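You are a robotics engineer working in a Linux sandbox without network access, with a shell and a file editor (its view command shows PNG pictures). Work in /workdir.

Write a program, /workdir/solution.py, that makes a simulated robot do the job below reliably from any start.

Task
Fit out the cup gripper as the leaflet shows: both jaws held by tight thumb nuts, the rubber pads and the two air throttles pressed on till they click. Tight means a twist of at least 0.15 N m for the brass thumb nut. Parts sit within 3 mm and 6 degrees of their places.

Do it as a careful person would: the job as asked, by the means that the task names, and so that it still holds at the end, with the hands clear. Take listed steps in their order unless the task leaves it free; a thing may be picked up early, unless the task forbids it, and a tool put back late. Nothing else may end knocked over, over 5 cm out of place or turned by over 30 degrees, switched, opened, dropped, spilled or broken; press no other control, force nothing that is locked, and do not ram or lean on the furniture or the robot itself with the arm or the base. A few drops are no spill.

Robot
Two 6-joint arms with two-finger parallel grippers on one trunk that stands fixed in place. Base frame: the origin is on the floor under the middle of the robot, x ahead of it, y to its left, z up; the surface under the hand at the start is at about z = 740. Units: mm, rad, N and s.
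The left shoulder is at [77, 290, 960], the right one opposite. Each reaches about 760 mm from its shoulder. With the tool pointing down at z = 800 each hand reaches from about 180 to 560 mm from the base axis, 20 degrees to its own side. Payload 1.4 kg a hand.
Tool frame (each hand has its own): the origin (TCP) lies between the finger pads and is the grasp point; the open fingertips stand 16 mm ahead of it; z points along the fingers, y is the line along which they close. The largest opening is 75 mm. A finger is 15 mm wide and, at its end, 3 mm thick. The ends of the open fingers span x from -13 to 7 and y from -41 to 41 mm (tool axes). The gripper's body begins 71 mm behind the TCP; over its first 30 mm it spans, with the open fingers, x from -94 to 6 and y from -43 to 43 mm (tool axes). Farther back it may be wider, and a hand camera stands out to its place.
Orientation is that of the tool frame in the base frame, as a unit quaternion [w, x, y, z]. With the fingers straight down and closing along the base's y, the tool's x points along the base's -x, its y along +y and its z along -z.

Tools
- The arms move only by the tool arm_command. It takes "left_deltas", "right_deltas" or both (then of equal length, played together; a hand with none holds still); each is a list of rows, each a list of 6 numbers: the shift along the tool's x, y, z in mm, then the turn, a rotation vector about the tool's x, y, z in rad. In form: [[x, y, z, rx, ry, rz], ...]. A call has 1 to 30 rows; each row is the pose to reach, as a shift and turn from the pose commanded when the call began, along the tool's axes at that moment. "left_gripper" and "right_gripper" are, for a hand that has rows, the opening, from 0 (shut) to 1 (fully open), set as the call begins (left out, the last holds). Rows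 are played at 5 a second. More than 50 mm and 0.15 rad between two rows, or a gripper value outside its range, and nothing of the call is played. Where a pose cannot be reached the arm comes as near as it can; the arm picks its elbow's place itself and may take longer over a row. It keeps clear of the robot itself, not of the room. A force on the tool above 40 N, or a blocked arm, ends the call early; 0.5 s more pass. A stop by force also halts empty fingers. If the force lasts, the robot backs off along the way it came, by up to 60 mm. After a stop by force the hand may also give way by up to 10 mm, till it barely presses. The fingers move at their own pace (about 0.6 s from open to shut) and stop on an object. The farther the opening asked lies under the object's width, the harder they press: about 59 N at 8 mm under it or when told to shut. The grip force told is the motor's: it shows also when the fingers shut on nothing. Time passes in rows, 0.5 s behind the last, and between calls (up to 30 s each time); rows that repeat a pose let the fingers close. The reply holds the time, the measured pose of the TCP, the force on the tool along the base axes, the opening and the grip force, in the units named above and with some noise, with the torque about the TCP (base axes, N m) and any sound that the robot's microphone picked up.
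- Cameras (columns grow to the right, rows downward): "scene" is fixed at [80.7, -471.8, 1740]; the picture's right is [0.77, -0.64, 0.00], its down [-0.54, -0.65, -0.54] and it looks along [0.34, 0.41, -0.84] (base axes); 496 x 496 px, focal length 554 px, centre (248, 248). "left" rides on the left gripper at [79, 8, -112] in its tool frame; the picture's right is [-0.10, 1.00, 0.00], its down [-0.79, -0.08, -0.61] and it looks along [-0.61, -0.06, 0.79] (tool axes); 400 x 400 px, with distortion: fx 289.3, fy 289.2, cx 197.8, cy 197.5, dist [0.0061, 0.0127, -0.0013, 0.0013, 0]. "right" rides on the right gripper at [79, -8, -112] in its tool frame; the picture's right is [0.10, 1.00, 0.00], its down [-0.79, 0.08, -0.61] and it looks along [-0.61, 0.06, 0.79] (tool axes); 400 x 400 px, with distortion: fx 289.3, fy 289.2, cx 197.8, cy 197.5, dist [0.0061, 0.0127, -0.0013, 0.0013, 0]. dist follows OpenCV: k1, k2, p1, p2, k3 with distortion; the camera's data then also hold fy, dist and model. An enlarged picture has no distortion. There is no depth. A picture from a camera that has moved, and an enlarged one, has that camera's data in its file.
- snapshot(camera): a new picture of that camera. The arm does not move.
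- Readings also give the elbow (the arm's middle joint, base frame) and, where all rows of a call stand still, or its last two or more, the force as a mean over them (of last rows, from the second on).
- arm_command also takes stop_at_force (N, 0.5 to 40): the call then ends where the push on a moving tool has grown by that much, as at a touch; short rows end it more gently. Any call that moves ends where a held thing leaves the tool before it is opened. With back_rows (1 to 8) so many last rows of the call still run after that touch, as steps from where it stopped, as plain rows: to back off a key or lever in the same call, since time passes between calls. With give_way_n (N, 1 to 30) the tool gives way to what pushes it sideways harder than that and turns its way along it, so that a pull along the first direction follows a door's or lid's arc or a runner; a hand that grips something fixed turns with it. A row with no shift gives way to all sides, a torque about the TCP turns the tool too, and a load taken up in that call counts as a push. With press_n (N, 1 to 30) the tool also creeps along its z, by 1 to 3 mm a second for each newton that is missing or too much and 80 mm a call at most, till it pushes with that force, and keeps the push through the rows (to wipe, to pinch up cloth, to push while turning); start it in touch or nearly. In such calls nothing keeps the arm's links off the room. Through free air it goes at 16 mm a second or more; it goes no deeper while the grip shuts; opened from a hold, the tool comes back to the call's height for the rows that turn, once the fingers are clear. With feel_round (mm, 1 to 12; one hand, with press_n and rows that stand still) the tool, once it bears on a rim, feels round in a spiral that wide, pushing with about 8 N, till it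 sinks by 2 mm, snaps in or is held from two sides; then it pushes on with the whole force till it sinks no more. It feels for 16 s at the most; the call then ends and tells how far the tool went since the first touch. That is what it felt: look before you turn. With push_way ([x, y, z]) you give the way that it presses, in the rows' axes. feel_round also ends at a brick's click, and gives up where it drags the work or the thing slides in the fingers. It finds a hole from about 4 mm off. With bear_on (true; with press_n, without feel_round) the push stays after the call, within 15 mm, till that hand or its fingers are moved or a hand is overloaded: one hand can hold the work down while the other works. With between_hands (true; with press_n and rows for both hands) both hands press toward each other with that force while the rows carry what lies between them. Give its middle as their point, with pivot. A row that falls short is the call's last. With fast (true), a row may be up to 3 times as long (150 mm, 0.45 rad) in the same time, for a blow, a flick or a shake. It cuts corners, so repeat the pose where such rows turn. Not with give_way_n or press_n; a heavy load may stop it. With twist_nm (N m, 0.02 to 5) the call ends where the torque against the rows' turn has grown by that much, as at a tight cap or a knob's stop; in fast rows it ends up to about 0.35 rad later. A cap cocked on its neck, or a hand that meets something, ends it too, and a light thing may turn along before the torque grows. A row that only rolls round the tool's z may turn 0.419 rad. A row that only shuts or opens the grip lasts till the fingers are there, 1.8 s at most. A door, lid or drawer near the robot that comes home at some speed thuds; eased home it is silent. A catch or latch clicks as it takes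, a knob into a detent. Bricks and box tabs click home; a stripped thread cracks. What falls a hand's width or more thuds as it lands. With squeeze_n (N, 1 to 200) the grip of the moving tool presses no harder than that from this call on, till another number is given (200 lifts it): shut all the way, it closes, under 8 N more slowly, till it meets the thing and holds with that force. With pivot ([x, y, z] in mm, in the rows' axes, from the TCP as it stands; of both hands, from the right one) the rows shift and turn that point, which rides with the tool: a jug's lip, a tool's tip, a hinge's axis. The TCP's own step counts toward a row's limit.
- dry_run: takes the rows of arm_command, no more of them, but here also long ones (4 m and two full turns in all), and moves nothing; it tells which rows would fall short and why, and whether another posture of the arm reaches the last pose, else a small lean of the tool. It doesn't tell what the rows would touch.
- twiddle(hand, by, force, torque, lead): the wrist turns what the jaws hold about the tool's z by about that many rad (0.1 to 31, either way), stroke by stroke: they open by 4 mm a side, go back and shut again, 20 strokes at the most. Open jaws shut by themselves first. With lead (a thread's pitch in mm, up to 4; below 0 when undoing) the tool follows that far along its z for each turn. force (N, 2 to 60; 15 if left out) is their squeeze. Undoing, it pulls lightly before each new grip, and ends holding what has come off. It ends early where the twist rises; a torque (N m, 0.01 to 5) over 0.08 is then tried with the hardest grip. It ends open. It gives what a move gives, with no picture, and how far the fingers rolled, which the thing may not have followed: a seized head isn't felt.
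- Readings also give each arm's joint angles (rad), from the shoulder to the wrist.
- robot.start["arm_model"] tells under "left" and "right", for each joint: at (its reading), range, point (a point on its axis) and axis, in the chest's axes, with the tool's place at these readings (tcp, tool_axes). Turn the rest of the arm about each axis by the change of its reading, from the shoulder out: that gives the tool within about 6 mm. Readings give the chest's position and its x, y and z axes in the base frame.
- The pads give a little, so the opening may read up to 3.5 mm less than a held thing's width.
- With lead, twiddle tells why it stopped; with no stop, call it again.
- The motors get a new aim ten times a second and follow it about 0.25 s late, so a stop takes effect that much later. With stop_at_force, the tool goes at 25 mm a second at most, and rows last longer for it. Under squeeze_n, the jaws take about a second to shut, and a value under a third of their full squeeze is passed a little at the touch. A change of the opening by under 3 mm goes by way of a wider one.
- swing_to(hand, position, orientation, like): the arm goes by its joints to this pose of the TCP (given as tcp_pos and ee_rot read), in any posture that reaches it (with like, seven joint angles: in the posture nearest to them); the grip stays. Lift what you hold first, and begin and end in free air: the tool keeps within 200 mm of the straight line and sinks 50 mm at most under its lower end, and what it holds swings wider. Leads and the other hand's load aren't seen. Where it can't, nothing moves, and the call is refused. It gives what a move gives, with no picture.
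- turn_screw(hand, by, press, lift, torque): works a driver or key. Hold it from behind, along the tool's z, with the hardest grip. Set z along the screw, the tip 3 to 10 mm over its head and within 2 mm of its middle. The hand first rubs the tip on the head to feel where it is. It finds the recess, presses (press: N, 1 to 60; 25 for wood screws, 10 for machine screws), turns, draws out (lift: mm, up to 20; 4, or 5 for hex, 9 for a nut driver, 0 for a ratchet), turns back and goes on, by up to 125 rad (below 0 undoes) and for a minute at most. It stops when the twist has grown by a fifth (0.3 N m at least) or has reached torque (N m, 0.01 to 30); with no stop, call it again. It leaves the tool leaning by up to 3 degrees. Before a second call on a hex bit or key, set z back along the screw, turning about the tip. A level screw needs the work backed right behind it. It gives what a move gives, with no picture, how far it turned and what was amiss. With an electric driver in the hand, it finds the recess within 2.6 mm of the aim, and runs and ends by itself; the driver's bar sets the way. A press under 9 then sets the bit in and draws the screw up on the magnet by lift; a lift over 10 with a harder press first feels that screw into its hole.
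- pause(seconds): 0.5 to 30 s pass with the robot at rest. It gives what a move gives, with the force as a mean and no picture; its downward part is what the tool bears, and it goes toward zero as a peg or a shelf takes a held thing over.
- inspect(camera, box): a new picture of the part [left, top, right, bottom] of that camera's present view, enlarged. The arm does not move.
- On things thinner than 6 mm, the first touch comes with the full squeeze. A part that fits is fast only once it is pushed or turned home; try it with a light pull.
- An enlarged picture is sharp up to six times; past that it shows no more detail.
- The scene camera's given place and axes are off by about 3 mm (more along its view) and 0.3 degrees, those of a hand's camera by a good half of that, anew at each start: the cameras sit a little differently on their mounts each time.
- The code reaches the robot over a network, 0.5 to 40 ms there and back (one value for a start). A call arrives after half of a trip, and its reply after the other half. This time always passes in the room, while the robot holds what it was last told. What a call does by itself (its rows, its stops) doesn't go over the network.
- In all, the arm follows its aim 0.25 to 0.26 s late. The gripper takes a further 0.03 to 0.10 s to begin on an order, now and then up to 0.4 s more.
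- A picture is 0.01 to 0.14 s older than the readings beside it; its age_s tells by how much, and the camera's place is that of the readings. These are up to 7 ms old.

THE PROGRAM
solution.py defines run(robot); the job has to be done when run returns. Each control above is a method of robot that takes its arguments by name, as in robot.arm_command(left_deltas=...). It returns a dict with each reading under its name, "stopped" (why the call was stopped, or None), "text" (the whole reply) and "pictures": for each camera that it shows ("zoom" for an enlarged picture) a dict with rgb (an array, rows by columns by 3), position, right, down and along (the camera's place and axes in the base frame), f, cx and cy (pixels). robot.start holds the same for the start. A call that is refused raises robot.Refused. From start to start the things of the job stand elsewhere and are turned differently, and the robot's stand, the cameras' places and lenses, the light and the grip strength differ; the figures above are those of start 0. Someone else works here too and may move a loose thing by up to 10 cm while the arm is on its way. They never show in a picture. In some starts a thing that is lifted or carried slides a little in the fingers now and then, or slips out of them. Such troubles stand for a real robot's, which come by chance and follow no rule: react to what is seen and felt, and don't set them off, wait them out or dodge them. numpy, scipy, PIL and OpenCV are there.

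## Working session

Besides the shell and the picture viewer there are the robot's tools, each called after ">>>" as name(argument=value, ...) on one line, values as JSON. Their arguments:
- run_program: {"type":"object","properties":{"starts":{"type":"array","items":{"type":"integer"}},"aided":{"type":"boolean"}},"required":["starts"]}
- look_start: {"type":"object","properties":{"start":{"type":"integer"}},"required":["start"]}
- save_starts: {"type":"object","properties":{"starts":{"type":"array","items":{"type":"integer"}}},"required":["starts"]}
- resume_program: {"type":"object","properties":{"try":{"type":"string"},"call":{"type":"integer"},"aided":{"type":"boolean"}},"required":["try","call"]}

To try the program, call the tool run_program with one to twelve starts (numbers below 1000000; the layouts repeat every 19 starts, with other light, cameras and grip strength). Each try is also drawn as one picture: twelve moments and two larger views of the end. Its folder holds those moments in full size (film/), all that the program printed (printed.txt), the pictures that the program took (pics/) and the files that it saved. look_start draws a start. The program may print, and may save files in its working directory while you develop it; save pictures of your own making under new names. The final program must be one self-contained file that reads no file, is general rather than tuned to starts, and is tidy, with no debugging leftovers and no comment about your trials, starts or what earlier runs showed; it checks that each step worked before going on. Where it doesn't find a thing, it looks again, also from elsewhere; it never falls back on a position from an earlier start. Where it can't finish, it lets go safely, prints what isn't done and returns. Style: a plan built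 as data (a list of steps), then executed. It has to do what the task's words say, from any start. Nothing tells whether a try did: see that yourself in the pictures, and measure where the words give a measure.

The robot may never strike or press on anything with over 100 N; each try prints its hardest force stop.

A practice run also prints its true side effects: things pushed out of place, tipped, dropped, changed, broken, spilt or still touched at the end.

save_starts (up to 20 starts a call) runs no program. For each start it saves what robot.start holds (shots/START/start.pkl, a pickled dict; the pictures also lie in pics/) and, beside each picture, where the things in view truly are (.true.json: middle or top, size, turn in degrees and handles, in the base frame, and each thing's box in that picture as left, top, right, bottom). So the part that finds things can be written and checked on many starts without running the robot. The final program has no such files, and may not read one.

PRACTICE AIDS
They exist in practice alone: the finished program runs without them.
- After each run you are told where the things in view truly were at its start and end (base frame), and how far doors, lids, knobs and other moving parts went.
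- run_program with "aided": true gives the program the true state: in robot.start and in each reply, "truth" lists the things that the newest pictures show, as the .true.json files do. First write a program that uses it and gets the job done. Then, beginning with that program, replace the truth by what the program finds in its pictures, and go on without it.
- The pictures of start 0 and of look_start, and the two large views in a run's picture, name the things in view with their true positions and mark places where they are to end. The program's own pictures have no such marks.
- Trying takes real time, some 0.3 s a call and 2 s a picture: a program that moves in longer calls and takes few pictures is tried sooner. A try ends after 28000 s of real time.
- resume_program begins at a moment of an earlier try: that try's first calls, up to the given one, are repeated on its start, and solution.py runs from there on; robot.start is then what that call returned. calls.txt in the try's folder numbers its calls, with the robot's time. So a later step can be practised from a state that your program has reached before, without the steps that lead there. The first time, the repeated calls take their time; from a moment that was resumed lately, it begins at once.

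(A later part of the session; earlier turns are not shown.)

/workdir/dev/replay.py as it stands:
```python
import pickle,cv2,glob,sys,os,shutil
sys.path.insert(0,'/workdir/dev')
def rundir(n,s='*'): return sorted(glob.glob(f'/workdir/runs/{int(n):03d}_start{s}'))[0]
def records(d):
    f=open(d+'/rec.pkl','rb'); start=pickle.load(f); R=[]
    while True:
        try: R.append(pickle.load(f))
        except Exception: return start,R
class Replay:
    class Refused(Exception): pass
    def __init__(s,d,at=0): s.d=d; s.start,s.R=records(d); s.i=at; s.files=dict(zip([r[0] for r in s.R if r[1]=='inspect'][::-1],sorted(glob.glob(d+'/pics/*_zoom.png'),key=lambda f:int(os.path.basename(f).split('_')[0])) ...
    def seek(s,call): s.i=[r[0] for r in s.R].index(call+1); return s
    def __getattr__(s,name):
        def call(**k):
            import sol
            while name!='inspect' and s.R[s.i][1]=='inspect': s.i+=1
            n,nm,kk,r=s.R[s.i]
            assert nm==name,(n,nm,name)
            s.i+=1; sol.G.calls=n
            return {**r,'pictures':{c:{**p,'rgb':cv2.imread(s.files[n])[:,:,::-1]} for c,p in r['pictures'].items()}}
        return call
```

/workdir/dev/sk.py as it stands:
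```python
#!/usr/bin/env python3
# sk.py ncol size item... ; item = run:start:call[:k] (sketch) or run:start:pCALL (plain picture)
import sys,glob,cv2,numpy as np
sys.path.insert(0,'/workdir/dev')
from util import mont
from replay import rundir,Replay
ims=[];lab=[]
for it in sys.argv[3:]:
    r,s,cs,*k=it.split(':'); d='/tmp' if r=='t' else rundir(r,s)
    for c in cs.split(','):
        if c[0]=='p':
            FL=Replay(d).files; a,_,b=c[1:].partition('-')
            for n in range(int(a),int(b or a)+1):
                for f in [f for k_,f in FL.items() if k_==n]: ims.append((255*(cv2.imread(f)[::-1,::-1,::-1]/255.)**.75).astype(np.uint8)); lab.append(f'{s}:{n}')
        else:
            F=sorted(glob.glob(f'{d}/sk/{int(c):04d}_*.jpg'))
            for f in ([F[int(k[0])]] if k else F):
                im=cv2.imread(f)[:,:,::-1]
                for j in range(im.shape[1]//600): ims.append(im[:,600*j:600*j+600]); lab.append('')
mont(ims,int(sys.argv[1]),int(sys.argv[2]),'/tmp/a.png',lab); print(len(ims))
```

>>> run_program(starts=[1,2,3,4], aided=true)

```text
start 1: the program ran to its end; ended at 946 s after 660 calls; force stops 0; side effects: none; picture: runs/020_start1/film.png
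truly, at the start (base frame, mm): left gripper jaw middle [367.0, -23.0, 755.0], turned -131.0 degrees; right gripper jaw middle [350.0, 128.0, 755.0], turned -175.0 degrees; brass thumb nut middle [557.0, -77.0, 747.0], turned 163.0 degrees; brass thumb nut middle [464.0, -162.0, 747.0], turned 153.0 degrees; rubber grip pad middle [482.0, 351.0, 752.0], turned 4.0 degrees; rubber grip pad middle [555.0, 205.0, 752.0], turned -83.0 degrees; rubber grip pad middle [507.0, 287.0, 752.0], turned -52.0 degrees; rubber grip pad middle [601.0, 230.0, 752.0], turned 147.0 degrees; blue air throttle middle [493.0, -254.0, 757.0], turned 172.0 degrees; red air throttle middle [692.0, -177.0, 757.0], turned 103.0 degrees
truly, at the end (base frame, mm): left gripper jaw middle [528.0, 109.0, 821.0], turned -90.0 degrees; right gripper jaw middle [528.0, 32.0, 821.0], turned -90.0 degrees; brass thumb nut middle [588.0, 103.0, 827.0], turned -156.0 degrees; brass thumb nut middle [588.0, 37.0, 827.0], turned -139.0 degrees; rubber grip pad middle [482.0, 351.0, 752.0], turned 4.0 degrees; rubber grip pad middle [524.0, 28.0, 833.0], turned -127.0 degrees; rubber grip pad middle [507.0, 287.0, 752.0], turned -52.0 degrees; rubber grip pad middle [289.0, -90.0, 752.0], turned 92.0 degrees; blue air throttle middle [493.0, -254.0, 757.0], turned 172.0 degrees; red air throttle middle [692.0, -177.0, 757.0], turned 103.0 degrees
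Setback: stopped in row 8 (left hand): the held thing left the tool; the commanded pose is now the measured one
Setback: the thumb nut does not sit in the fingers as it was taken
Setback: the rubber pad does not go on
Setback: the rubber pad does not sit right
Setback: the rubber pad does not sit right
Setback: the rubber pad does not go on
Setback: the rubber pad does not sit right
Setback: the rubber pad does not sit right
Not done: right inner pad, right outer pad, left inner pad, left outer pad, blue throttle, red throttle

start 2: the program ran to its end; ended at 800 s after 453 calls; force stops 0; side effects: none; picture: runs/020_start2/film.png
truly, at the start (base frame, mm): left gripper jaw middle [374.0, -43.0, 755.0], turned 54.0 degrees; right gripper jaw middle [412.0, 218.0, 755.0], turned -42.0 degrees; brass thumb nut middle [528.0, -119.0, 747.0], turned -177.0 degrees; brass thumb nut middle [387.0, -245.0, 747.0], turned 110.0 degrees; rubber grip pad middle [429.0, 316.0, 752.0], turned -95.0 degrees; rubber grip pad middle [497.0, 346.0, 752.0], turned -66.0 degrees; rubber grip pad middle [486.0, 529.0, 752.0], turned -44.0 degrees; rubber grip pad middle [619.0, 301.0, 752.0], turned 54.0 degrees; blue air throttle middle [429.0, -195.0, 757.0], turned -174.0 degrees; red air throttle middle [399.0, -150.0, 757.0], turned -116.0 degrees
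truly, at the end (base frame, mm): left gripper jaw middle [529.0, 109.0, 821.0], turned -90.0 degrees; right gripper jaw middle [310.0, -85.0, 755.0], turned -150.0 degrees; brass thumb nut middle [528.0, -119.0, 747.0], turned -177.0 degrees; brass thumb nut middle [387.0, -245.0, 747.0], turned 110.0 degrees; rubber grip pad middle [429.0, 316.0, 752.0], turned -95.0 degrees; rubber grip pad middle [497.0, 346.0, 752.0], turned -66.0 degrees; rubber grip pad middle [486.0, 529.0, 752.0], turned -44.0 degrees; rubber grip pad middle [619.0, 301.0, 752.0], turned 54.0 degrees; blue air throttle middle [429.0, -195.0, 757.0], turned -174.0 degrees; red air throttle middle [399.0, -150.0, 757.0], turned -116.0 degrees
Setback: the cup gripper does not show as it should
Setback: the right jaw could not be picked up
Setback: the right jaw could not be picked up
Setback: the right jaw could not be picked up
Setback: the right jaw could not be picked up
Setback: the cup gripper does not show as it should
Not done: right jaw, left thumb nut, right thumb nut, right inner pad, right outer pad, left inner pad, left outer pad, blue throttle, red throttle

start 3: the program ran to its end; ended at 1009 s after 671 calls; force stops 0; side effects: none; picture: runs/020_start3/film.png
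truly, at the start (base frame, mm): left gripper jaw middle [513.0, -176.0, 755.0], turned 85.0 degrees; right gripper jaw middle [619.0, 181.0, 755.0], turned 117.0 degrees; brass thumb nut middle [533.0, -298.0, 747.0], turned 63.0 degrees; brass thumb nut middle [449.0, -249.0, 747.0], turned 172.0 degrees; rubber grip pad middle [375.0, 396.0, 752.0], turned 160.0 degrees; rubber grip pad middle [430.0, 326.0, 752.0], turned 67.0 degrees; rubber grip pad middle [566.0, 367.0, 752.0], turned 28.0 degrees; rubber grip pad middle [690.0, 311.0, 752.0], turned 67.0 degrees; blue air throttle middle [485.0, -374.0, 757.0], turned 99.0 degrees; red air throttle middle [765.0, -229.0, 757.0], turned 17.0 degrees
truly, at the end (base frame, mm): left gripper jaw middle [578.0, 59.0, 821.0], turned -90.0 degrees; right gripper jaw middle [578.0, -19.0, 821.0], turned -90.0 degrees; brass thumb nut middle [638.0, 53.0, 827.0], turned 105.0 degrees; brass thumb nut middle [638.0, -13.0, 827.0], turned 78.0 degrees; rubber grip pad middle [375.0, 396.0, 752.0], turned 160.0 degrees; rubber grip pad middle [430.0, 326.0, 752.0], turned 67.0 degrees; rubber grip pad middle [566.0, 367.0, 752.0], turned 28.0 degrees; rubber grip pad middle [574.0, -23.0, 833.0], turned 11.0 degrees; blue air throttle middle [485.0, -374.0, 757.0], turned 99.0 degrees; red air throttle middle [765.0, -229.0, 757.0], turned 17.0 degrees
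Setback: the rubber pad does not go on
Setback: the rubber pad does not sit right
Setback: the rubber pad does not sit right
Setback: the rubber pad does not go on
Setback: the rubber pad does not sit right
Setback: the rubber pad does not sit right
Not done: right inner pad, right outer pad, left inner pad, left outer pad, blue throttle, red throttle

start 4: the program ran to its end; ended at 679 s after 498 calls; force stops 0; side effects: none; picture: runs/020_start4/film.png
truly, at the start (base frame, mm): left gripper jaw middle [326.0, 41.0, 755.0], turned 153.0 degrees; right gripper jaw middle [477.0, 247.0, 755.0], turned 111.0 degrees; brass thumb nut middle [422.0, -74.0, 747.0], turned 12.0 degrees; brass thumb nut middle [295.0, -110.0, 747.0], turned 124.0 degrees; rubber grip pad middle [373.0, 371.0, 752.0], turned -171.0 degrees; rubber grip pad middle [533.0, 397.0, 752.0], turned -88.0 degrees; rubber grip pad middle [504.0, 351.0, 752.0], turned -139.0 degrees; rubber grip pad middle [578.0, 339.0, 752.0], turned -73.0 degrees; blue air throttle middle [667.0, -293.0, 757.0], turned 162.0 degrees; red air throttle middle [557.0, -170.0, 757.0], turned 117.0 degrees
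truly, at the end (base frame, mm): left gripper jaw middle [529.0, 159.0, 821.0], turned -90.0 degrees; right gripper jaw middle [528.0, 82.0, 821.0], turned -90.0 degrees; brass thumb nut middle [588.0, 153.0, 827.0], turned 68.0 degrees; brass thumb nut middle [588.0, 87.0, 827.0], turned -175.0 degrees; rubber grip pad middle [373.0, 371.0, 752.0], turned -171.0 degrees; rubber grip pad middle [533.0, 397.0, 752.0], turned -88.0 degrees; rubber grip pad middle [504.0, 351.0, 752.0], turned -139.0 degrees; rubber grip pad middle [524.0, 78.0, 833.0], turned -96.0 degrees; blue air throttle middle [667.0, -293.0, 757.0], turned 162.0 degrees; red air throttle middle [557.0, -170.0, 757.0], turned 117.0 degrees
Setback: the rubber pad does not sit right
Setback: the rubber pad does not sit right
Setback: the rubber pad does not sit right
Setback: the rubber pad does not sit right
Setback: the rubber pad does not sit right
Setback: the rubber pad does not sit right
Not done: right inner pad, right outer pad, left inner pad, left outer pad, blue throttle, red throttle
```

```bash
cd /workdir; cat > dev/sum.sh <<'EOF'
#!/bin/bash
# sum.sh run [regex]
for d in /workdir/runs/$(printf %03d $1)_*; do echo "== $(basename $d)"; grep CHECKPOINT $d/notes.txt | grep -v near | sed -E 's/\[([0-9]+) ([0-9]+)s\] CHECKPOINT (begin )?(.)[a-z]* ?(.?)[a-z]* ?(.?).*/\4\5\6@\1:\2/' | tr '\n' ' '; echo; grep -E "${2:-SETBACK|Error|trouble|twists|cpu}" $d/notes.txt | cut -c1-230; grep HEARD $d/notes.txt | sed -E 's/\[([0-9]+) .*HEARD /\1:/' | tr '\n' ' '; echo; done
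EOF
chmod +x dev/sum.sh; dev/sum.sh 20
```

```text
== 020_start1
lj@61:48 rj@87:82 rj@103:102 ltn@132:136 rtn@221:296 rtn@253:357 rip@357:528 rip@422:618 rip@461:668 rip@511:734 rip@571:819 rip@624:896 e@655:937 
[99 99s] trouble stopped in row 8 (left hand): the held thing left the tool; the commanded pose is now the measured one None [ 1.3 -0.5  0.6] [ 0.48  0.3   0.    1.86  0.56  1.15 -0.62]
[99 99s] SETBACK stopped in row 8 (left hand): the held thing left the tool; the commanded pose is now the measured one [('carry_out', 1401), ('seat_jaw', 1201), ('bring', 1161), ('travel', 712), ('move', 698), ('play', 693)]
[217 294s] twists [0.   0.2  0.28 0.34 0.36]
[249 352s] SETBACK the thumb nut does not sit in the fingers as it was taken [('carry_out', 1401), ('screw_on', 1308), ('start_nut', 1247), ('bring', 1159), ('fetch', 1071), ('pick', 1033), ('check_grip', 1044)]
[344 515s] twists [0.   0.08 0.08 0.11]
[353 526s] twists [0.   0.41 0.29 0.32 0.65]
[412 601s] SETBACK the rubber pad does not go on [('carry_out', 1401), ('press_on', 1218), ('bring', 1168)]
[457 663s] SETBACK the rubber pad does not sit right [('carry_out', 1401), ('press_on', 1224), ('leave', 1188)]
[507 729s] SETBACK the rubber pad does not sit right [('carry_out', 1401), ('press_on', 1224), ('leave', 1188)]
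[561 802s] SETBACK the rubber pad does not go on [('carry_out', 1401), ('press_on', 1218), ('bring', 1168)]
[620 890s] SETBACK the rubber pad does not sit right [('carry_out', 1401), ('press_on', 1224), ('leave', 1188)]
[655 937s] SETBACK the rubber pad does not sit right [('carry_out', 1401), ('press_on', 1224), ('leave', 1188)]
[660 946s] cpu 101.115 {'arm_command': 1943, 'swing_to': 3, 'inspect': 281}
450:snap 473:pop 500:snap 523:pop 613:snap 636:pop 648:snap 
== 020_start2
lj@60:49 rj@111:124 rj@134:159 rj@206:305 rj@278:452 rj@349:598 rj@422:748 e@442:779 
[124 143s] SETBACK the cup gripper does not show as it should [('carry_out', 1401), ('seat_jaw', 1201), ('bring', 1162), ('line_up', 1117), ('sight', 1097), ('take_bearings', 1088)]
[202 302s] SETBACK the right jaw could not be picked up [('carry_out', 1401), ('seat_jaw', 1201), ('bring', 1159), ('fetch', 1078)]
[274 449s] SETBACK the right jaw could not be picked up [('carry_out', 1401), ('seat_jaw', 1201), ('bring', 1159), ('fetch', 1078)]
[345 595s] SETBACK the right jaw could not be picked up [('carry_out', 1401), ('seat_jaw', 1201), ('bring', 1159), ('fetch', 1078)]
[418 745s] SETBACK the right jaw could not be picked up [('carry_out', 1401), ('seat_jaw', 1201), ('bring', 1159), ('fetch', 1078)]
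[442 779s] SETBACK the cup gripper does not show as it should [('carry_out', 1401), ('seat_jaw', 1201), ('bring', 1162), ('line_up', 1117), ('sight', 1097), ('take_bearings', 1088)]
[453 800s] cpu 55.737 {'arm_command': 1201, 'swing_to': 2, 'inspect': 216}

== 020_start3
lj@55:50 rj@96:112 ltn@147:191 rtn@268:412 rip@400:629 rip@471:736 rip@520:804 rip@552:845 rip@597:907 rip@635:961 e@666:1000 
[264 410s] twists [0.   0.18 0.2  0.37 0.28 0.38 0.42]
[377 604s] twists [0.   0.07 0.06 0.06]
[385 614s] twists [ 0.   -0.01  0.09  0.05]
[396 627s] twists [0.   0.27 0.14 0.21 0.26 0.33 0.43]
[461 719s] SETBACK the rubber pad does not go on [('carry_out', 1401), ('press_on', 1218), ('bring', 1168)]
[516 799s] SETBACK the rubber pad does not sit right [('carry_out', 1401), ('press_on', 1224), ('leave', 1188)]
[548 840s] SETBACK the rubber pad does not sit right [('carry_out', 1401), ('press_on', 1224), ('leave', 1188)]
[587 890s] SETBACK the rubber pad does not go on [('carry_out', 1401), ('press_on', 1218), ('bring', 1168)]
[631 956s] SETBACK the rubber pad does not sit right [('carry_out', 1401), ('press_on', 1224), ('leave', 1188)]
[666 1000s] SETBACK the rubber pad does not sit right [('carry_out', 1401), ('press_on', 1224), ('leave', 1188)]
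[671 1009s] cpu 101.992 {'arm_command': 2066, 'swing_to': 2, 'inspect': 267}
509:snap 532:pop 541:snap 564:pop 624:snap 647:pop 659:snap 
== 020_start4
lj@76:52 rj@100:84 ltn@143:142 rtn@240:299 rip@334:460 rip@372:506 rip@397:540 rip@422:574 rip@447:608 rip@472:642 e@493:671 
[225 284s] twists [0.   0.06 0.08 0.07]
[236 297s] twists [0.   0.16 0.29 0.24 0.24 0.41 0.49]
[320 445s] twists [0.   0.06 0.   0.06]
[330 458s] twists [0.   0.13 0.17 0.28 0.31 0.36]
[368 501s] SETBACK the rubber pad does not sit right [('carry_out', 1401), ('press_on', 1224), ('leave', 1188)]
[393 535s] SETBACK the rubber pad does not sit right [('carry_out', 1401), ('press_on', 1224), ('leave', 1188)]
[418 569s] SETBACK the rubber pad does not sit right [('carry_out', 1401), ('press_on', 1224), ('leave', 1188)]
[443 603s] SETBACK the rubber pad does not sit right [('carry_out', 1401), ('press_on', 1224), ('leave', 1188)]
[468 637s] SETBACK the rubber pad does not sit right [('carry_out', 1401), ('press_on', 1224), ('leave', 1188)]
[493 671s] SETBACK the rubber pad does not sit right [('carry_out', 1401), ('press_on', 1224), ('leave', 1188)]
[498 679s] cpu 62.387 {'arm_command': 1388, 'swing_to': 2, 'inspect': 192}
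363:snap 
```

```bash
cd /workdir && n() { awk -v a=$3 -v b=$4 '{c=substr($1,2)+0} c>=a&&c<=b' runs/$(printf %03d $1)_start$2/notes.txt | cut -c1-170; }; cat > dev/n.sh <<'EOF'
#!/bin/bash
# n.sh run start from to [exclude regex]
awk -v a=$3 -v b=$4 '{c=substr($1,2)+0} c>=a&&c<=b' /workdir/runs/$(printf %03d $1)_start$2/notes.txt | grep -vE "${5:-^$}" | sed -E 's/ +/ /g; s/\[ /[/g; s/([0-9]\.[0-9])[0-9]([] ])/\1\2/3g' | cut -c1-200
EOF
chmod +x dev/n.sh; dev/n.sh 20 4 334 372; echo; dev/n.sh 20 1 357 412 'held|bearings';  python3 dev/sk.py 4 400 020:4:345,348,351,362,368
```

```text
[334 460s] bearings 0.82 380 [0.2 2.1 0.12] [-0.6 3.4 4.0]
[334 460s] GAP 0.308 jaw [0.26 -0.34 -14.0 -0.6 0.7 1.2]
[334 460s] CHECKPOINT begin right inner pad
[337 463s] found rubber pad [573.85 359.04 746.8] 0.078
[338 463s] leg rubber pad [2.12 227.81] left tilt 0.4 from [573.7 359.1 733.7] 0.078 to [525.3 93.1 819.4] -0.307 True
[340 466s] pick 0 miss [-3.06 -2.01 -32.8] part [573.3 357.4 736.9 0. 0.0 0.0]
[342 469s] pick 1 miss [0.45 -2.47 4.6] part [573.1 356.1 738.9 0. 0.0 0.0]
[344 472s] pick 2 miss [0.96 -0.28 2.2] part [573.0 356.4 738.6 0. 0. 0.0]
[346 475s] pick 3 miss [0.43 0.2 3.17] part [572.8 357.1 738.7 0. 0. 0.0]
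[348 478s] gripped 18.4 51.1
[350 480s] held 0.271 0.74 [0.8 -0.27 0.4 0.2 8.8 0.1]
[353 483s] bearings 0.85 889 [-1.06 -0.0 0.6 ] [-2.6 0.1 -4.8]
[353 483s] held 0.708 0.708 [0.02 0.01 0.0 0.0 -0.1 -0. ]
[353 483s] sight [0.44 1.5 26.98 2.1 6.3 4.9] F [-4.8 1.3 -0.6]
[356 487s] bearings 0.84 807 [0.23 -0.4 0.5] [-2.3 1.5 -1.0]
[356 487s] held 0.688 0.688 [-0.01 0.01 -0.0 0.0 -0.0 0. ]
[356 487s] sight [-1.69 1.08 16.4 2.5 5.0 -2.5] F [0.3 0.2 -1.1]
[359 490s] bearings 0.84 827 [-0. 0.13 -0.0] [0.0 -0.4 0.3]
[359 490s] held 0.688 0.708 [0. 0.06 -0.02 9.2 3.2 0.4 ]
[359 490s] sight [-0.95 0.96 18.9 9.6 6.2 -0.9] F [0.6 0.4 0.7]
[360 495s] lower 3.0 3.5 [1.62 -0.52 -1.9 0.5 -8.4 -3.3] F [0.2 0.6 1.3]
[362 495s] bearings 0.8 648 [-0.76 -0.06 -0.8] [0.8 2.9 -0.5]
[362 495s] held 0.656 0.698 [-0.02 0. 0. -0.02 0.1 0. ]
[362 495s] sight [2.32 -0.23 -1.0 0.6 -11.3 -2.7] F [0.2 0.6 1.3]
[363 497s] HEARD snap
[363 497s] lower 0 6.5 [2.75 -0.32 -2.9 2.6 -8.9 -4.3] F [4. -1.6 6.4]
[364 499s] lower 0 0.0 [3.71 0.51 -1.0 2.9 -12.8 -2.2] F [0.3 -0.1 -0.2]
[368 501s] bearings 0.79 750 [0.72 0.2 0.7] [-0.4 -1.6 0.0]
[368 501s] seated [2.27 -0.09 -2.3 0.5 -10.1 -0.0]
[368 501s] SETBACK the rubber pad does not sit right [('carry_out', 1401), ('press_on', 1224), ('leave', 1188)]
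[372 506s] CHECKPOINT begin right inner pad

[357 528s] GAP 0.212 jaw [-0.09 -0.23 -13.8 -1.7 0.9 -1.0]
[357 528s] CHECKPOINT begin right inner pad
[360 532s] found rubber pad [564.94 198.91 747.2] 0.177
[361 532s] leg rubber pad [2.62 123.22] left tilt 0.5 from [564.8 198.9 734.0] 0.177 to [528.5 20.3 819.7] -0.5 True
[363 535s] pick 0 miss [-1.41 -1.32 -35.7] part [564.7 197.9 736.2 0. 0.0 0.1]
[365 539s] pick 1 miss [0.7 -0.37 1.95] part [565.0 198.4 737.5 0. 0.0 0.1]
[367 542s] pick 2 miss [-0.3 -0.41 1.06] part [564.9 198.7 737.4 0. 0.0 0.1]
[368 543s] gripped 18.3 54.1
[373 547s] sight [1.04 0.76 32.6 8.1 -2.7 14.1] F [0.2 0.4 0.8]
[376 551s] sight [-0.89 0.81 18.0 2.1 3.0 0.1] F [0.1 -0.1 -0.4]
[377 555s] lower 3.0 3.5 [2.01 0.12 2.6 1.0 -7.7 -0.7] F [1.2 -0.4 0.5]
[379 555s] sight [2.74 -0.41 3.3 -1.0 -10.5 -1.0] F [1.2 -0.4 0.5]
[382 558s] sight [2.71 0.44 25.6 -0.2 -1.5 -4.5] F [1.3 -1.2 -1. ]
[385 562s] sight [-0.04 0.95 21.9 2.2 -2.4 -1.1] F [5.6 -2.8 0.7]
[386 567s] lower 3.0 3.5 [-0.28 -0.49 11.9 3.2 -4.6 -3.3] F [-6.4 3.1 5.2]
[388 567s] sight [0.3 1.12 13.44 2.5 -16.8 0.2] F [-6.4 3.1 5.2]
[389 572s] lower 3.0 3.5 [2.49 1.13 -0.3 2.2 -6.4 -1.3] F [-1.1 0.3 0.7]
[391 572s] sight [2.83 -0.36 -1.2 3.9 -7.2 -0.5] F [-1.1 0.3 0.7]
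[394 575s] sight [1.77 0.09 25.3 1.6 8.5 -4.1] F [1.3 0.3 -1. ]
[397 579s] sight [-0.75 0.6 18.07 3.7 3.4 1.9] F [0.8 -0.3 0. ]
[398 584s] lower 3.0 3.5 [-0.51 0.51 12.0 0.9 -5.9 -1.3] F [-2.4 1.1 6.2]
[400 584s] sight [0.04 0.92 13.4 0.0 -10. 1.0] F [-2.4 1.1 6.2]
[401 588s] lower 3.0 3.5 [-0.09 1.39 13.5 1.4 -5.5 -0.6] F [-3.6 2.5 5.9]
[403 588s] sight [-0.22 1.12 13.4 4.0 -4.0 -1.1] F [-3.6 2.5 5.9]
[404 594s] lower 3.0 3.5 [2.89 0.01 -0.2 -1.0 -7.4 -2.5] F [2.5 -2.9 2.4]
[406 594s] sight [2.86 -0.39 -1.4 -1.7 -5.1 -1.7] F [2.5 -2.9 2.4]
[409 597s] sight [2.8 -0.16 27.43 -3.0 6.0 -6.3] F [7.1 -4.5 0.1]
[412 601s] sight [-0.57 1.23 19.3 2.1 -4.3 4.6] F [5.1 -3.3 1.4]
[412 601s] SETBACK the rubber pad does not go on [('carry_out', 1401), ('press_on', 1218), ('bring', 1168)]
8
```

View /tmp/a.png

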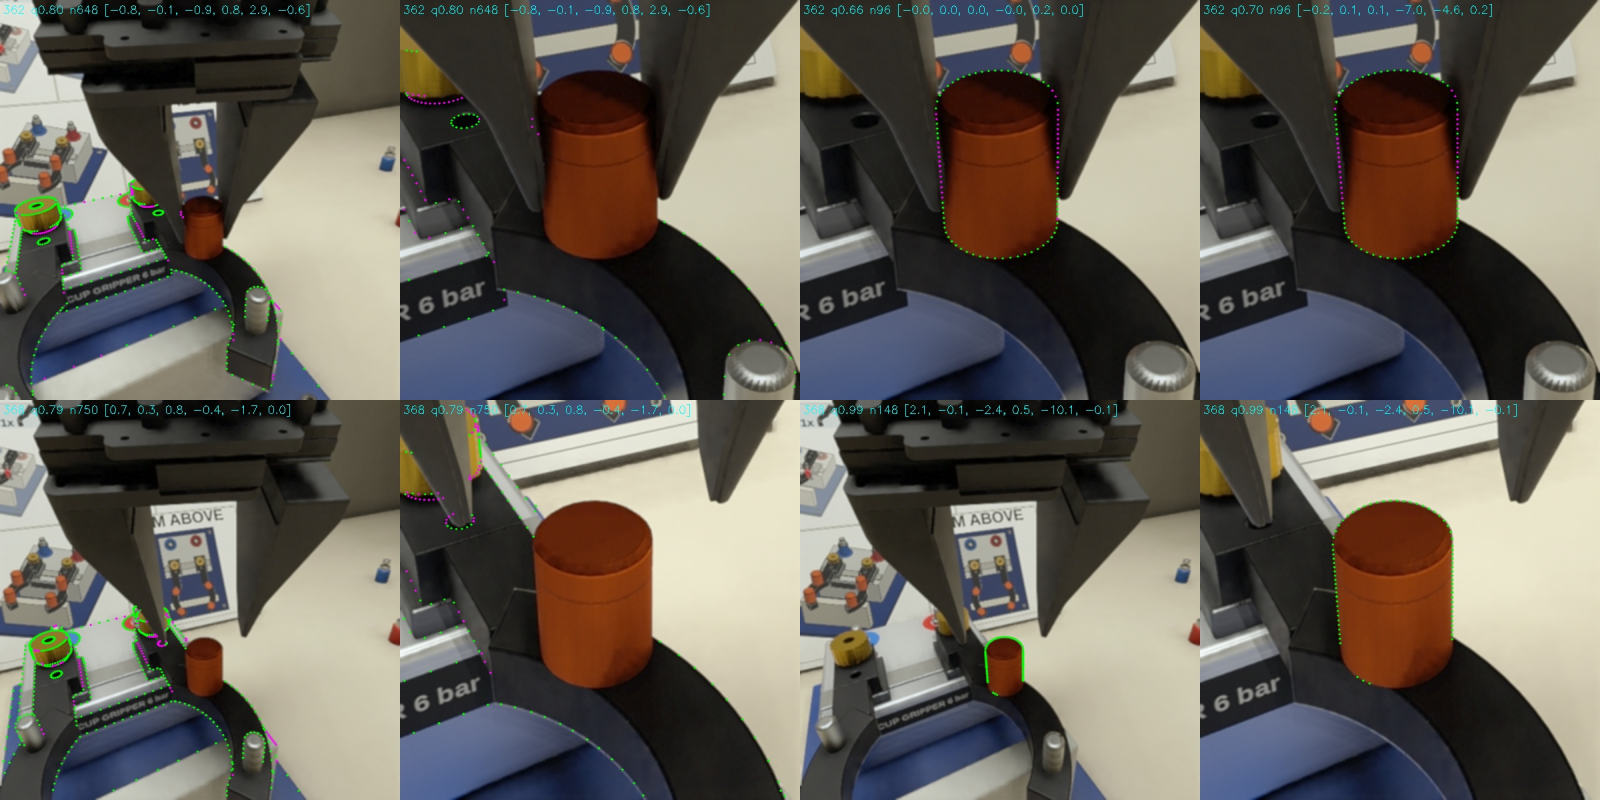

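```bash
cd /workdir && ls && wc -l src/* dev/*.py && cat build.sh && cat src/a_geometry.py src/b_models.py
```

```text
build.sh
dev
pics
runs
shots
solution.py
src
start0
   230 src/a_geometry.py
   103 src/b_models.py
   191 src/c_vision.py
   226 src/d_arm.py
   248 src/e_bench.py
   364 src/f_skills.py
    49 src/g_plan.py
    27 dev/bundle.py
     9 dev/ed.py
    39 dev/fake.py
    56 dev/fixm.py
    62 dev/hooks.py
    69 dev/kin.py
    11 dev/mont.py
    33 dev/mot.py
    34 dev/rematch.py
    21 dev/replay.py
    20 dev/sk.py
  1473 dev/sol.py
    32 dev/util.py
   129 dev/vis.py
  3426 total
#!/bin/bash
# build.sh [final | experiment.py]
cd /workdir
if [ "$1" = final ]; then cat src/?_*.py | grep -v '#DBG$' > solution.py; else cat src/?_*.py dev/hooks.py $1 > solution.py; fi
cat src/?_*.py dev/hooks.py > dev/sol.py
python3 -c "import solution" && wc -l solution.py; rm -rf __pycache__
"""Fits out the cup gripper: two jaws, two thumb nuts, four rubber pads, two air throttles.

Everything is found with the hand cameras, by matching the outlines of solid models to the
pictures. The fixture doubles as the target on which the arms' joint readings are corrected.
The job is the list PLAN at the end of this file; each step is checked before the next begins.
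Poses are 4 x 4 matrices; units are mm, rad and N.
"""
import itertools
from collections import namedtuple

import cv2
import numpy as np
from numpy.linalg import inv, norm
from scipy.ndimage import gaussian_filter1d
from scipy.optimize import least_squares
from scipy.spatial import ConvexHull
from scipy.spatial.transform import Rotation

TABLE = 740.0
X, Y, Z = range(3)
UP = np.array([0.0, 0.0, 1.0])


class Setback(Exception):
    """An action did not go as planned; the step may be tried again."""


# ---------------------------------------------------------------- poses

def unit(v):
    return v / (norm(v, axis=-1, keepdims=True) + 1e-12)


def dot(a, b):
    return (a * b).sum(-1)


def shift(x=0.0, y=0.0, z=0.0):
    offset = np.stack(np.broadcast_arrays(x, y, z), -1)
    pose = np.tile(np.eye(4), offset.shape[:-1] + (1, 1))
    pose[..., :3, 3] = offset
    return pose


def turn(axis, angle):
    pose = np.tile(np.eye(4), np.shape(angle) + (1, 1))
    i, j = (axis + 1) % 3, (axis + 2) % 3
    pose[..., i, i] = pose[..., j, j] = np.cos(angle)
    pose[..., j, i], pose[..., i, j] = np.sin(angle), -np.sin(angle)
    return pose


def make_pose(position, rotation):
    pose = shift(*position)
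    pose[:3, :3] = rotation.as_matrix()
    return pose


def from_row(row):
    """The pose of a shift and a rotation vector."""
    return make_pose(row[:3], Rotation.from_rotvec(row[3:]))


def to_row(pose):
    return np.concatenate([pose[..., :3, 3], Rotation.from_matrix(pose[..., :3, :3]).as_rotvec()], -1)


def apply(pose, points):
    return np.asarray(points, float) @ pose[:3, :3].T + pose[:3, 3]


def heading(pose):
    return np.arctan2(pose[1, 0], pose[0, 0])


def lean(pose):
    """The angle between a pose's z axis and the upright."""
    return np.arccos(np.clip(pose[2, 2], -1, 1))


# ---------------------------------------------------------------- solids

def silhouette(points, tangent, face, other_face, bevel, eye):
    """Outline points of rounded edges, their outward normals, and which of them show as outline."""
    sight = unit(points - eye)
    normal = unit(np.cross(tangent, sight))
    normal *= np.sign(dot(normal, face + other_face))[:, None]
    return points + bevel * normal, normal, dot(face, sight) * dot(other_face, sight) < 0


class Prism:
    """A convex solid between two polygons. Without a colour it only hides and blocks.

    `marks` tells how many outline points the edges get: of the top, the sides and the foot.
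    """

    def __init__(self, top, foot, colour=None, marks=(8, 4, 8), bevel=0.0):
        top, foot = np.array(top, float), np.array(foot, float)
        self.colour, self.bevel, self.corners = colour, bevel, np.vstack([top, foot])
        self.planes = np.unique(ConvexHull(self.corners).equations.round(6), axis=0)
        face = unit(np.cross(np.roll(top, -1, 0) - top, foot - top))
        face *= np.sign(dot(top - self.corners.mean(0), face))[:, None]
        before, up = np.roll(face, 1, 0), np.tile(UP, (len(top), 1))
        inward = -bevel * (face + before) / (1 + dot(face, before))[:, None]
        top, foot = top + inward - bevel * up, foot + inward + bevel * up
        counts = np.concatenate([np.broadcast_to(m, len(top)) for m in marks])
        edge = np.repeat(np.arange(len(counts)), counts)
        along = np.concatenate([(np.arange(n) + 0.5) / max(n, 1) for n in counts])
        start = np.vstack([top, foot, foot])[edge]
        end = np.vstack([np.roll(top, -1, 0), top, np.roll(foot, -1, 0)])[edge]
        self.edges = (start + (end - start) * along[:, None], unit(end - start),
                      np.vstack([face] * 3)[edge], np.vstack([up, before, -up])[edge])

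    def outline(self, eye):
        return silhouette(*self.edges, self.bevel, eye)

    def hides(self, eye, points, slack):
        rate = (points - eye) @ self.planes[:, :3].T + 1e-9
        cut = -(self.planes[:, :3] @ eye + self.planes[:, 3] + slack) / rate
        return np.where(rate < 0, cut, 0).max(1).clip(0) < np.where(rate > 0, cut, 1).min(1).clip(None, 1)

    def distance(self, points):
        return (points @ self.planes[:, :3].T + self.planes[:, 3]).max(1)


def slab(polygon, z0, z1, *args, **kwargs):
    return Prism([(*p, z1) for p in polygon], [(*p, z0) for p in polygon], *args, **kwargs)


def box(x0, x1, y0, y1, *args, **kwargs):
    return slab([(x0, y0), (x1, y0), (x1, y1), (x0, y1)], *args, **kwargs)


class Drum:
    """An upright cylinder. `shows` names its outlines: top, sides, foot, or the whole ring."""

    def __init__(self, x, y, radius, z0, z1, colour=None, shows='top sides', marks=16, bevel=0.0):
        self.axis, self.radius, self.z0, self.z1 = np.array([x, y], float), radius, z0, z1
        self.colour, self.shows, self.bevel = colour, shows, bevel
        angle = (np.arange(marks) + 0.5) * 2 * np.pi / marks
        self.spokes = np.c_[np.cos(angle), np.sin(angle), np.zeros(marks)]
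        self.corners = np.vstack([(x, y, z) + radius * self.spokes[::marks // 8] for z in (z0, z1)])

    def outline(self, eye):
        ring, tangent = (self.radius - self.bevel) * self.spokes, np.cross(UP, self.spokes)
        low, high = np.r_[self.axis, self.z0 + self.bevel], np.r_[self.axis, self.z1 - self.bevel]
        found = []
        if 'ring' in self.shows:
            found.append(silhouette(high + ring, tangent, self.spokes, self.spokes, 0, eye)[:2]
                         + (np.ones(len(ring), bool),))
        if 'top' in self.shows:
            found.append(silhouette(high + ring, tangent, self.spokes, UP, self.bevel, eye))
        if 'foot' in self.shows:
            found.append(silhouette(low + ring, tangent, self.spokes, -UP, self.bevel, eye))
        if 'sides' in self.shows:
            dx, dy = eye[:2] - self.axis
            count = len(ring) // 4
            line = low + (high - low) * ((np.arange(count) + 0.5) / count)[:, None]
            for side in (1, -1):
                angle = np.arctan2(dy, dx) + side * np.arccos(min(1, self.radius / np.hypot(dx, dy)))
                normal = np.tile([np.cos(angle), np.sin(angle), 0], (count, 1))
                found.append((line + self.radius * normal, normal, np.full(count, np.hypot(dx, dy) > self.radius)))
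        return [np.concatenate(column) for column in zip(*found)]

    def hides(self, eye, points, slack):
        if self.z1 - self.z0 <= 2 * slack:
            return np.zeros(len(points), bool)
        ray, start = points - eye + 1e-9, eye[:2] - self.axis
        a, b = dot(ray[:, :2], ray[:, :2]), ray[:, :2] @ start
        root = np.sqrt(np.maximum(b * b - a * (start @ start - (self.radius - slack) ** 2), 0))
        cuts = np.sort([(z - eye[2]) / ray[:, 2] for z in (self.z0 + slack, self.z1 - slack)], 0)
        return np.maximum((-b - root) / a, cuts[0]).clip(0) < np.minimum((root - b) / a, cuts[1]).clip(None, 1)

    def distance(self, points):
        return np.maximum(norm(points[:, :2] - self.axis, axis=1) - self.radius,
                          np.maximum(points[:, 2] - self.z1, self.z0 - points[:, 2]))


class Thing:
    """Solids at a pose in the room."""

    def __init__(self, solids, pose, kind=None):
        self.solids, self.pose, self.kind = solids, pose, kind
        self.corners = np.vstack([solid.corners for solid in solids])
        self.middle = (self.corners.min(0) + self.corners.max(0)) / 2
        self.radius = norm(self.corners - self.middle, axis=1).max()

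    @property
    def centre(self):
        return apply(self.pose, self.middle)

    @property
    def points(self):
        return apply(self.pose, self.corners)

    def outline(self, eye):
        """Outline points that show against the rest of the thing, their normals and colours."""
        eye = apply(inv(self.pose), eye)
        found = []
        for index, solid in enumerate(self.solids):
            if solid.colour:
                points, normals, shows = solid.outline(eye)
                found.append((points[shows], normals[shows], np.full(shows.sum(), index)))
        points, normals, owner = (np.concatenate(column) for column in zip(*found))
        colours = np.array([solid.colour or '' for solid in self.solids])[owner]
        beyond, free = 2 * (points + 0.8 * normals) - eye, np.ones(len(points), bool)
        for index, solid in enumerate(self.solids):
            alike = (colours == solid.colour) & (colours != 'any')
            free &= ~solid.hides(eye, np.where(alike[:, None], beyond, points), 0.6) | (owner == index)
        return apply(self.pose, points[free]), normals[free] @ self.pose[:3, :3].T, colours[free]

    def hides(self, eye, points, slack=0.0):
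        hidden = norm(np.cross(unit(points - eye), self.centre - eye), axis=1) < self.radius - slack
        if hidden.any():
            back = inv(self.pose)
            eye, points = apply(back, eye), apply(back, points[hidden])
            hidden[hidden] = np.any([solid.hides(eye, points, slack) for solid in self.solids], 0)
        return hidden

    def distance(self, points, enough=40.0):
        """How far points (in an array of any shape) are from the thing, told up to `enough`."""
        result = np.full(points.shape[:-1], enough)
        low, high = self.points.min(0) - enough, self.points.max(0) + enough
        near = ((points > low) & (points < high)).all(-1)
        if near.any():
            local = apply(inv(self.pose), points[near])
            result[near] = np.min([solid.distance(local) for solid in self.solids], 0).clip(None, enough)
        return result


# ---------------------------------------------------------------- the kit

# The fixture's frame: the middle of its plate, on the table, x toward the air ports.
SLIDER_Y, SLIDER_TOP, BODY_TOP = 33.0, 65.9, 58.1
STUD_X, STUD_TOP = 25.7, 87.1
PORT_X, PORT_SEAT, PORT_TOP = 77.7, 62.4, 72.7
# A jaw's frame: the foot of its stud hole, x toward its root.
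JAW_HEIGHT, PIN_TOP = 13.8, 30.4
PINS = ((-63.85, 9.7), (-115.1, 6.3))


def fixture_solids():
    solids = [box(-106.9, 106.9, -84.7, 84.7, 0, 7.75, 'blue', (20, 0, 20), 1.0),
              box(-80.1, -64.5, -61.7, 61.7, 7.75, SLIDER_TOP, 'any', (12, 4, 0), 1.0),
              box(-2.45, 95.7, -60.1, 60.1, 7.75, BODY_TOP, 'any', (15, 4, 0), 3.0),
              box(-2.55, -2.45, -34.5, 34.5, 36.1, 51.7, 'dark', (12, 4, 12))]
    for y, colour in ((SLIDER_Y, 'blue'), (-SLIDER_Y, 'red')):
        solids += [box(0.7, 39.5, y - 14.8, y + 14.8, BODY_TOP, SLIDER_TOP, 'dark', bevel=0.6),
                   Drum(STUD_X, y, 2.87, SLIDER_TOP, STUD_TOP, 'any', bevel=1.2),
                   Drum(STUD_X - 17.1, y, 2.7, SLIDER_TOP, 72.8, 'any', 'sides', 8, 1.2),
                   Drum(PORT_X, y, 14.8, BODY_TOP + 0.1, BODY_TOP + 0.1, colour, 'ring', 32),
                   Drum(PORT_X, y, 8.0, BODY_TOP, PORT_SEAT),
                   Drum(PORT_X, y, 3.74, PORT_SEAT, PORT_TOP, 'any', bevel=1.0)]
    return solids


def jaw_solids(side):
    """A jaw whose arc bulges toward +y (side 1) or -y (side -1)."""
    def piece(polygon, rim, upright):
        return slab(np.multiply(polygon, (1, side)), 0, JAW_HEIGHT, 'dark', (rim, upright, rim), 0.3)

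    def arc(radius, angle):
        return -86.85 + radius * np.sin(angle), -33.0 + radius * np.cos(angle)

    solids = [piece([(-24, -11.9), (12, -11.9), (12, 11.9), (-24, 11.9), (-24, -5.75)],
                    (10, 8, 10, 0, 2), (4, 4, 4, 0, 0)),
              piece([(-50, -5.75), (-24, -5.75), (-24, 11.9), (-52, 11.9)], (8, 0, 8, 0), 0)]
    angles = np.linspace(-0.902, 0.902, 13)
    for a, b in zip(angles, angles[1:]):
        tip = 4 * (a == angles[0])
        solids.append(piece([arc(40.4, a), arc(40.4, b), arc(56.55, b), arc(56.55, a)],
                            (2, 0, 2, tip), (tip, 0, 0, tip)))
    solids += [Drum(x, side * y, 4.05, JAW_HEIGHT, PIN_TOP, 'any', bevel=2.25) for x, y in PINS]
    return solids + [Drum(x, 0, radius, JAW_HEIGHT, JAW_HEIGHT, 'any', 'ring')
                     for x, radius in ((0, 3.45), (-17.1, 3.0))]


def throttle_solids(colour):
    return [Drum(0, 0, 8.92, 0, 11, colour, 'sides foot', 48),
            Drum(0, 0, 8.92, 10, 19.0, colour, 'top sides', 40, 0.4),
            Drum(0, 0, 7.05, 19.0, 26.0, 'any', bevel=0.8),
            Drum(0, 0, 2.5, 26.0, 29.2),
            Drum(0, 0, 5.0, 29.2, 35.0, 'any', marks=24, bevel=0.8)]


NUT_SOLIDS = [Drum(0, 0, 8.0, 0, 3.36, 'brass', 'foot', 48),
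              Drum(0, 0, 10.93, 4.5, 13, 'brass', 'sides', 72),
              Drum(0, 0, 10.6, 3.36, 4.5, 'brass', 'foot', 48),
              Drum(0, 0, 10.6, 13, 14, 'any', 'ring', 56),
              Drum(0, 0, 3.3, 14, 14, 'any', 'ring', 24)]
PAD_SOLIDS = [Drum(0, 0, 10.03, 0, 14, 'orange', 'sides foot', 48, 0.45),
              Drum(0, 0, 10.03, 10, 26.3, 'orange', 'top sides', 48, 2.6)]

# A part is gripped across `width` at `grip_x`, with the fingertips `grip_z` above its foot.
# Its foot meets its pin at `entry` above its seat, and a light push takes it below `rest`.
Kind = namedtuple('Kind', 'name colour solids round width grip_x grip_z entry rest')
LEFT_JAW = Kind('left jaw', 'dark', jaw_solids(1), False, 23.8, -11, 3.5, STUD_TOP - SLIDER_TOP, 1.8)
RIGHT_JAW = LEFT_JAW._replace(name='right jaw', solids=jaw_solids(-1))
NUT = Kind('thumb nut', 'brass', NUT_SOLIDS, True, 21.4, 0, 3.5, STUD_TOP - SLIDER_TOP - JAW_HEIGHT, 6.8)
PAD = Kind('rubber pad', 'orange', PAD_SOLIDS, True, 20.0, 0, 7.0, PIN_TOP - JAW_HEIGHT, 5.0)
BLUE_THROTTLE = Kind('blue throttle', 'blue', throttle_solids('blue'), True, 17.9, 0, 9.5, PORT_TOP - PORT_SEAT, 5.0)
RED_THROTTLE = BLUE_THROTTLE._replace(name='red throttle', colour='red', solids=throttle_solids('red'))
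KINDS = (LEFT_JAW, RIGHT_JAW, NUT, PAD, BLUE_THROTTLE, RED_THROTTLE)

# Sections of a finger in the tool frame: z, x of its back, y of its inner and outer faces.
FINGER = np.array([(13.2, -6.0, -0.2, 2.5), (0.2, -18.1, 0.1, 4.8), (-13.8, -30.6, 0.85, 7.3),
                   (-32.8, -47.3, 1.9, 15.1), (-53, -95, 2.0, 24), (-71, -95, 2.0, 24)])
FINGER_FRONT = 6.6


def hand_solids(opening):
    solids = [box(-94, 9, -62, 62, -100, -64)]
    for side in (1, -1):
        sections = [[(x, side * (opening / 2 + y), z) for x, y in
                     ((back, inner), (FINGER_FRONT, inner), (FINGER_FRONT, outer), (back, outer))]
                    for z, back, inner, outer in FINGER]
        solids += [Prism(sections[i], sections[i + 1], 'dark' if i < 3 else None, (4 * (i == 0), 10, 0))
                   for i in range(len(FINGER) - 1)]
    return solids


def hand_points(opening):
    """Points on the fingers, the gripper's body, the camera and its rod."""
    points = list(itertools.product((-94, -44, 7), (-45, -15, 15, 45), (-70,)))
    cube = list(itertools.product((-12, 0, 12), (-20, -7, 7, 20), (-12, 12)))
    points += [*apply(shift(87, 0, -123) @ turn(Y, -0.66), cube), *((x, 0, -118) for x in (30, 45, 60))]
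    for z in np.linspace(-53, 13, 9):
        back, outer = (np.interp(z, FINGER[::-1, 0], FINGER[::-1, column]) for column in (1, 3))
        across = [side * (opening / 2 + y) for side in (1, -1) for y in (0, outer)]
        points += itertools.product(np.linspace(back, FINGER_FRONT, 3), across, (z,))
    return np.array(points)
```

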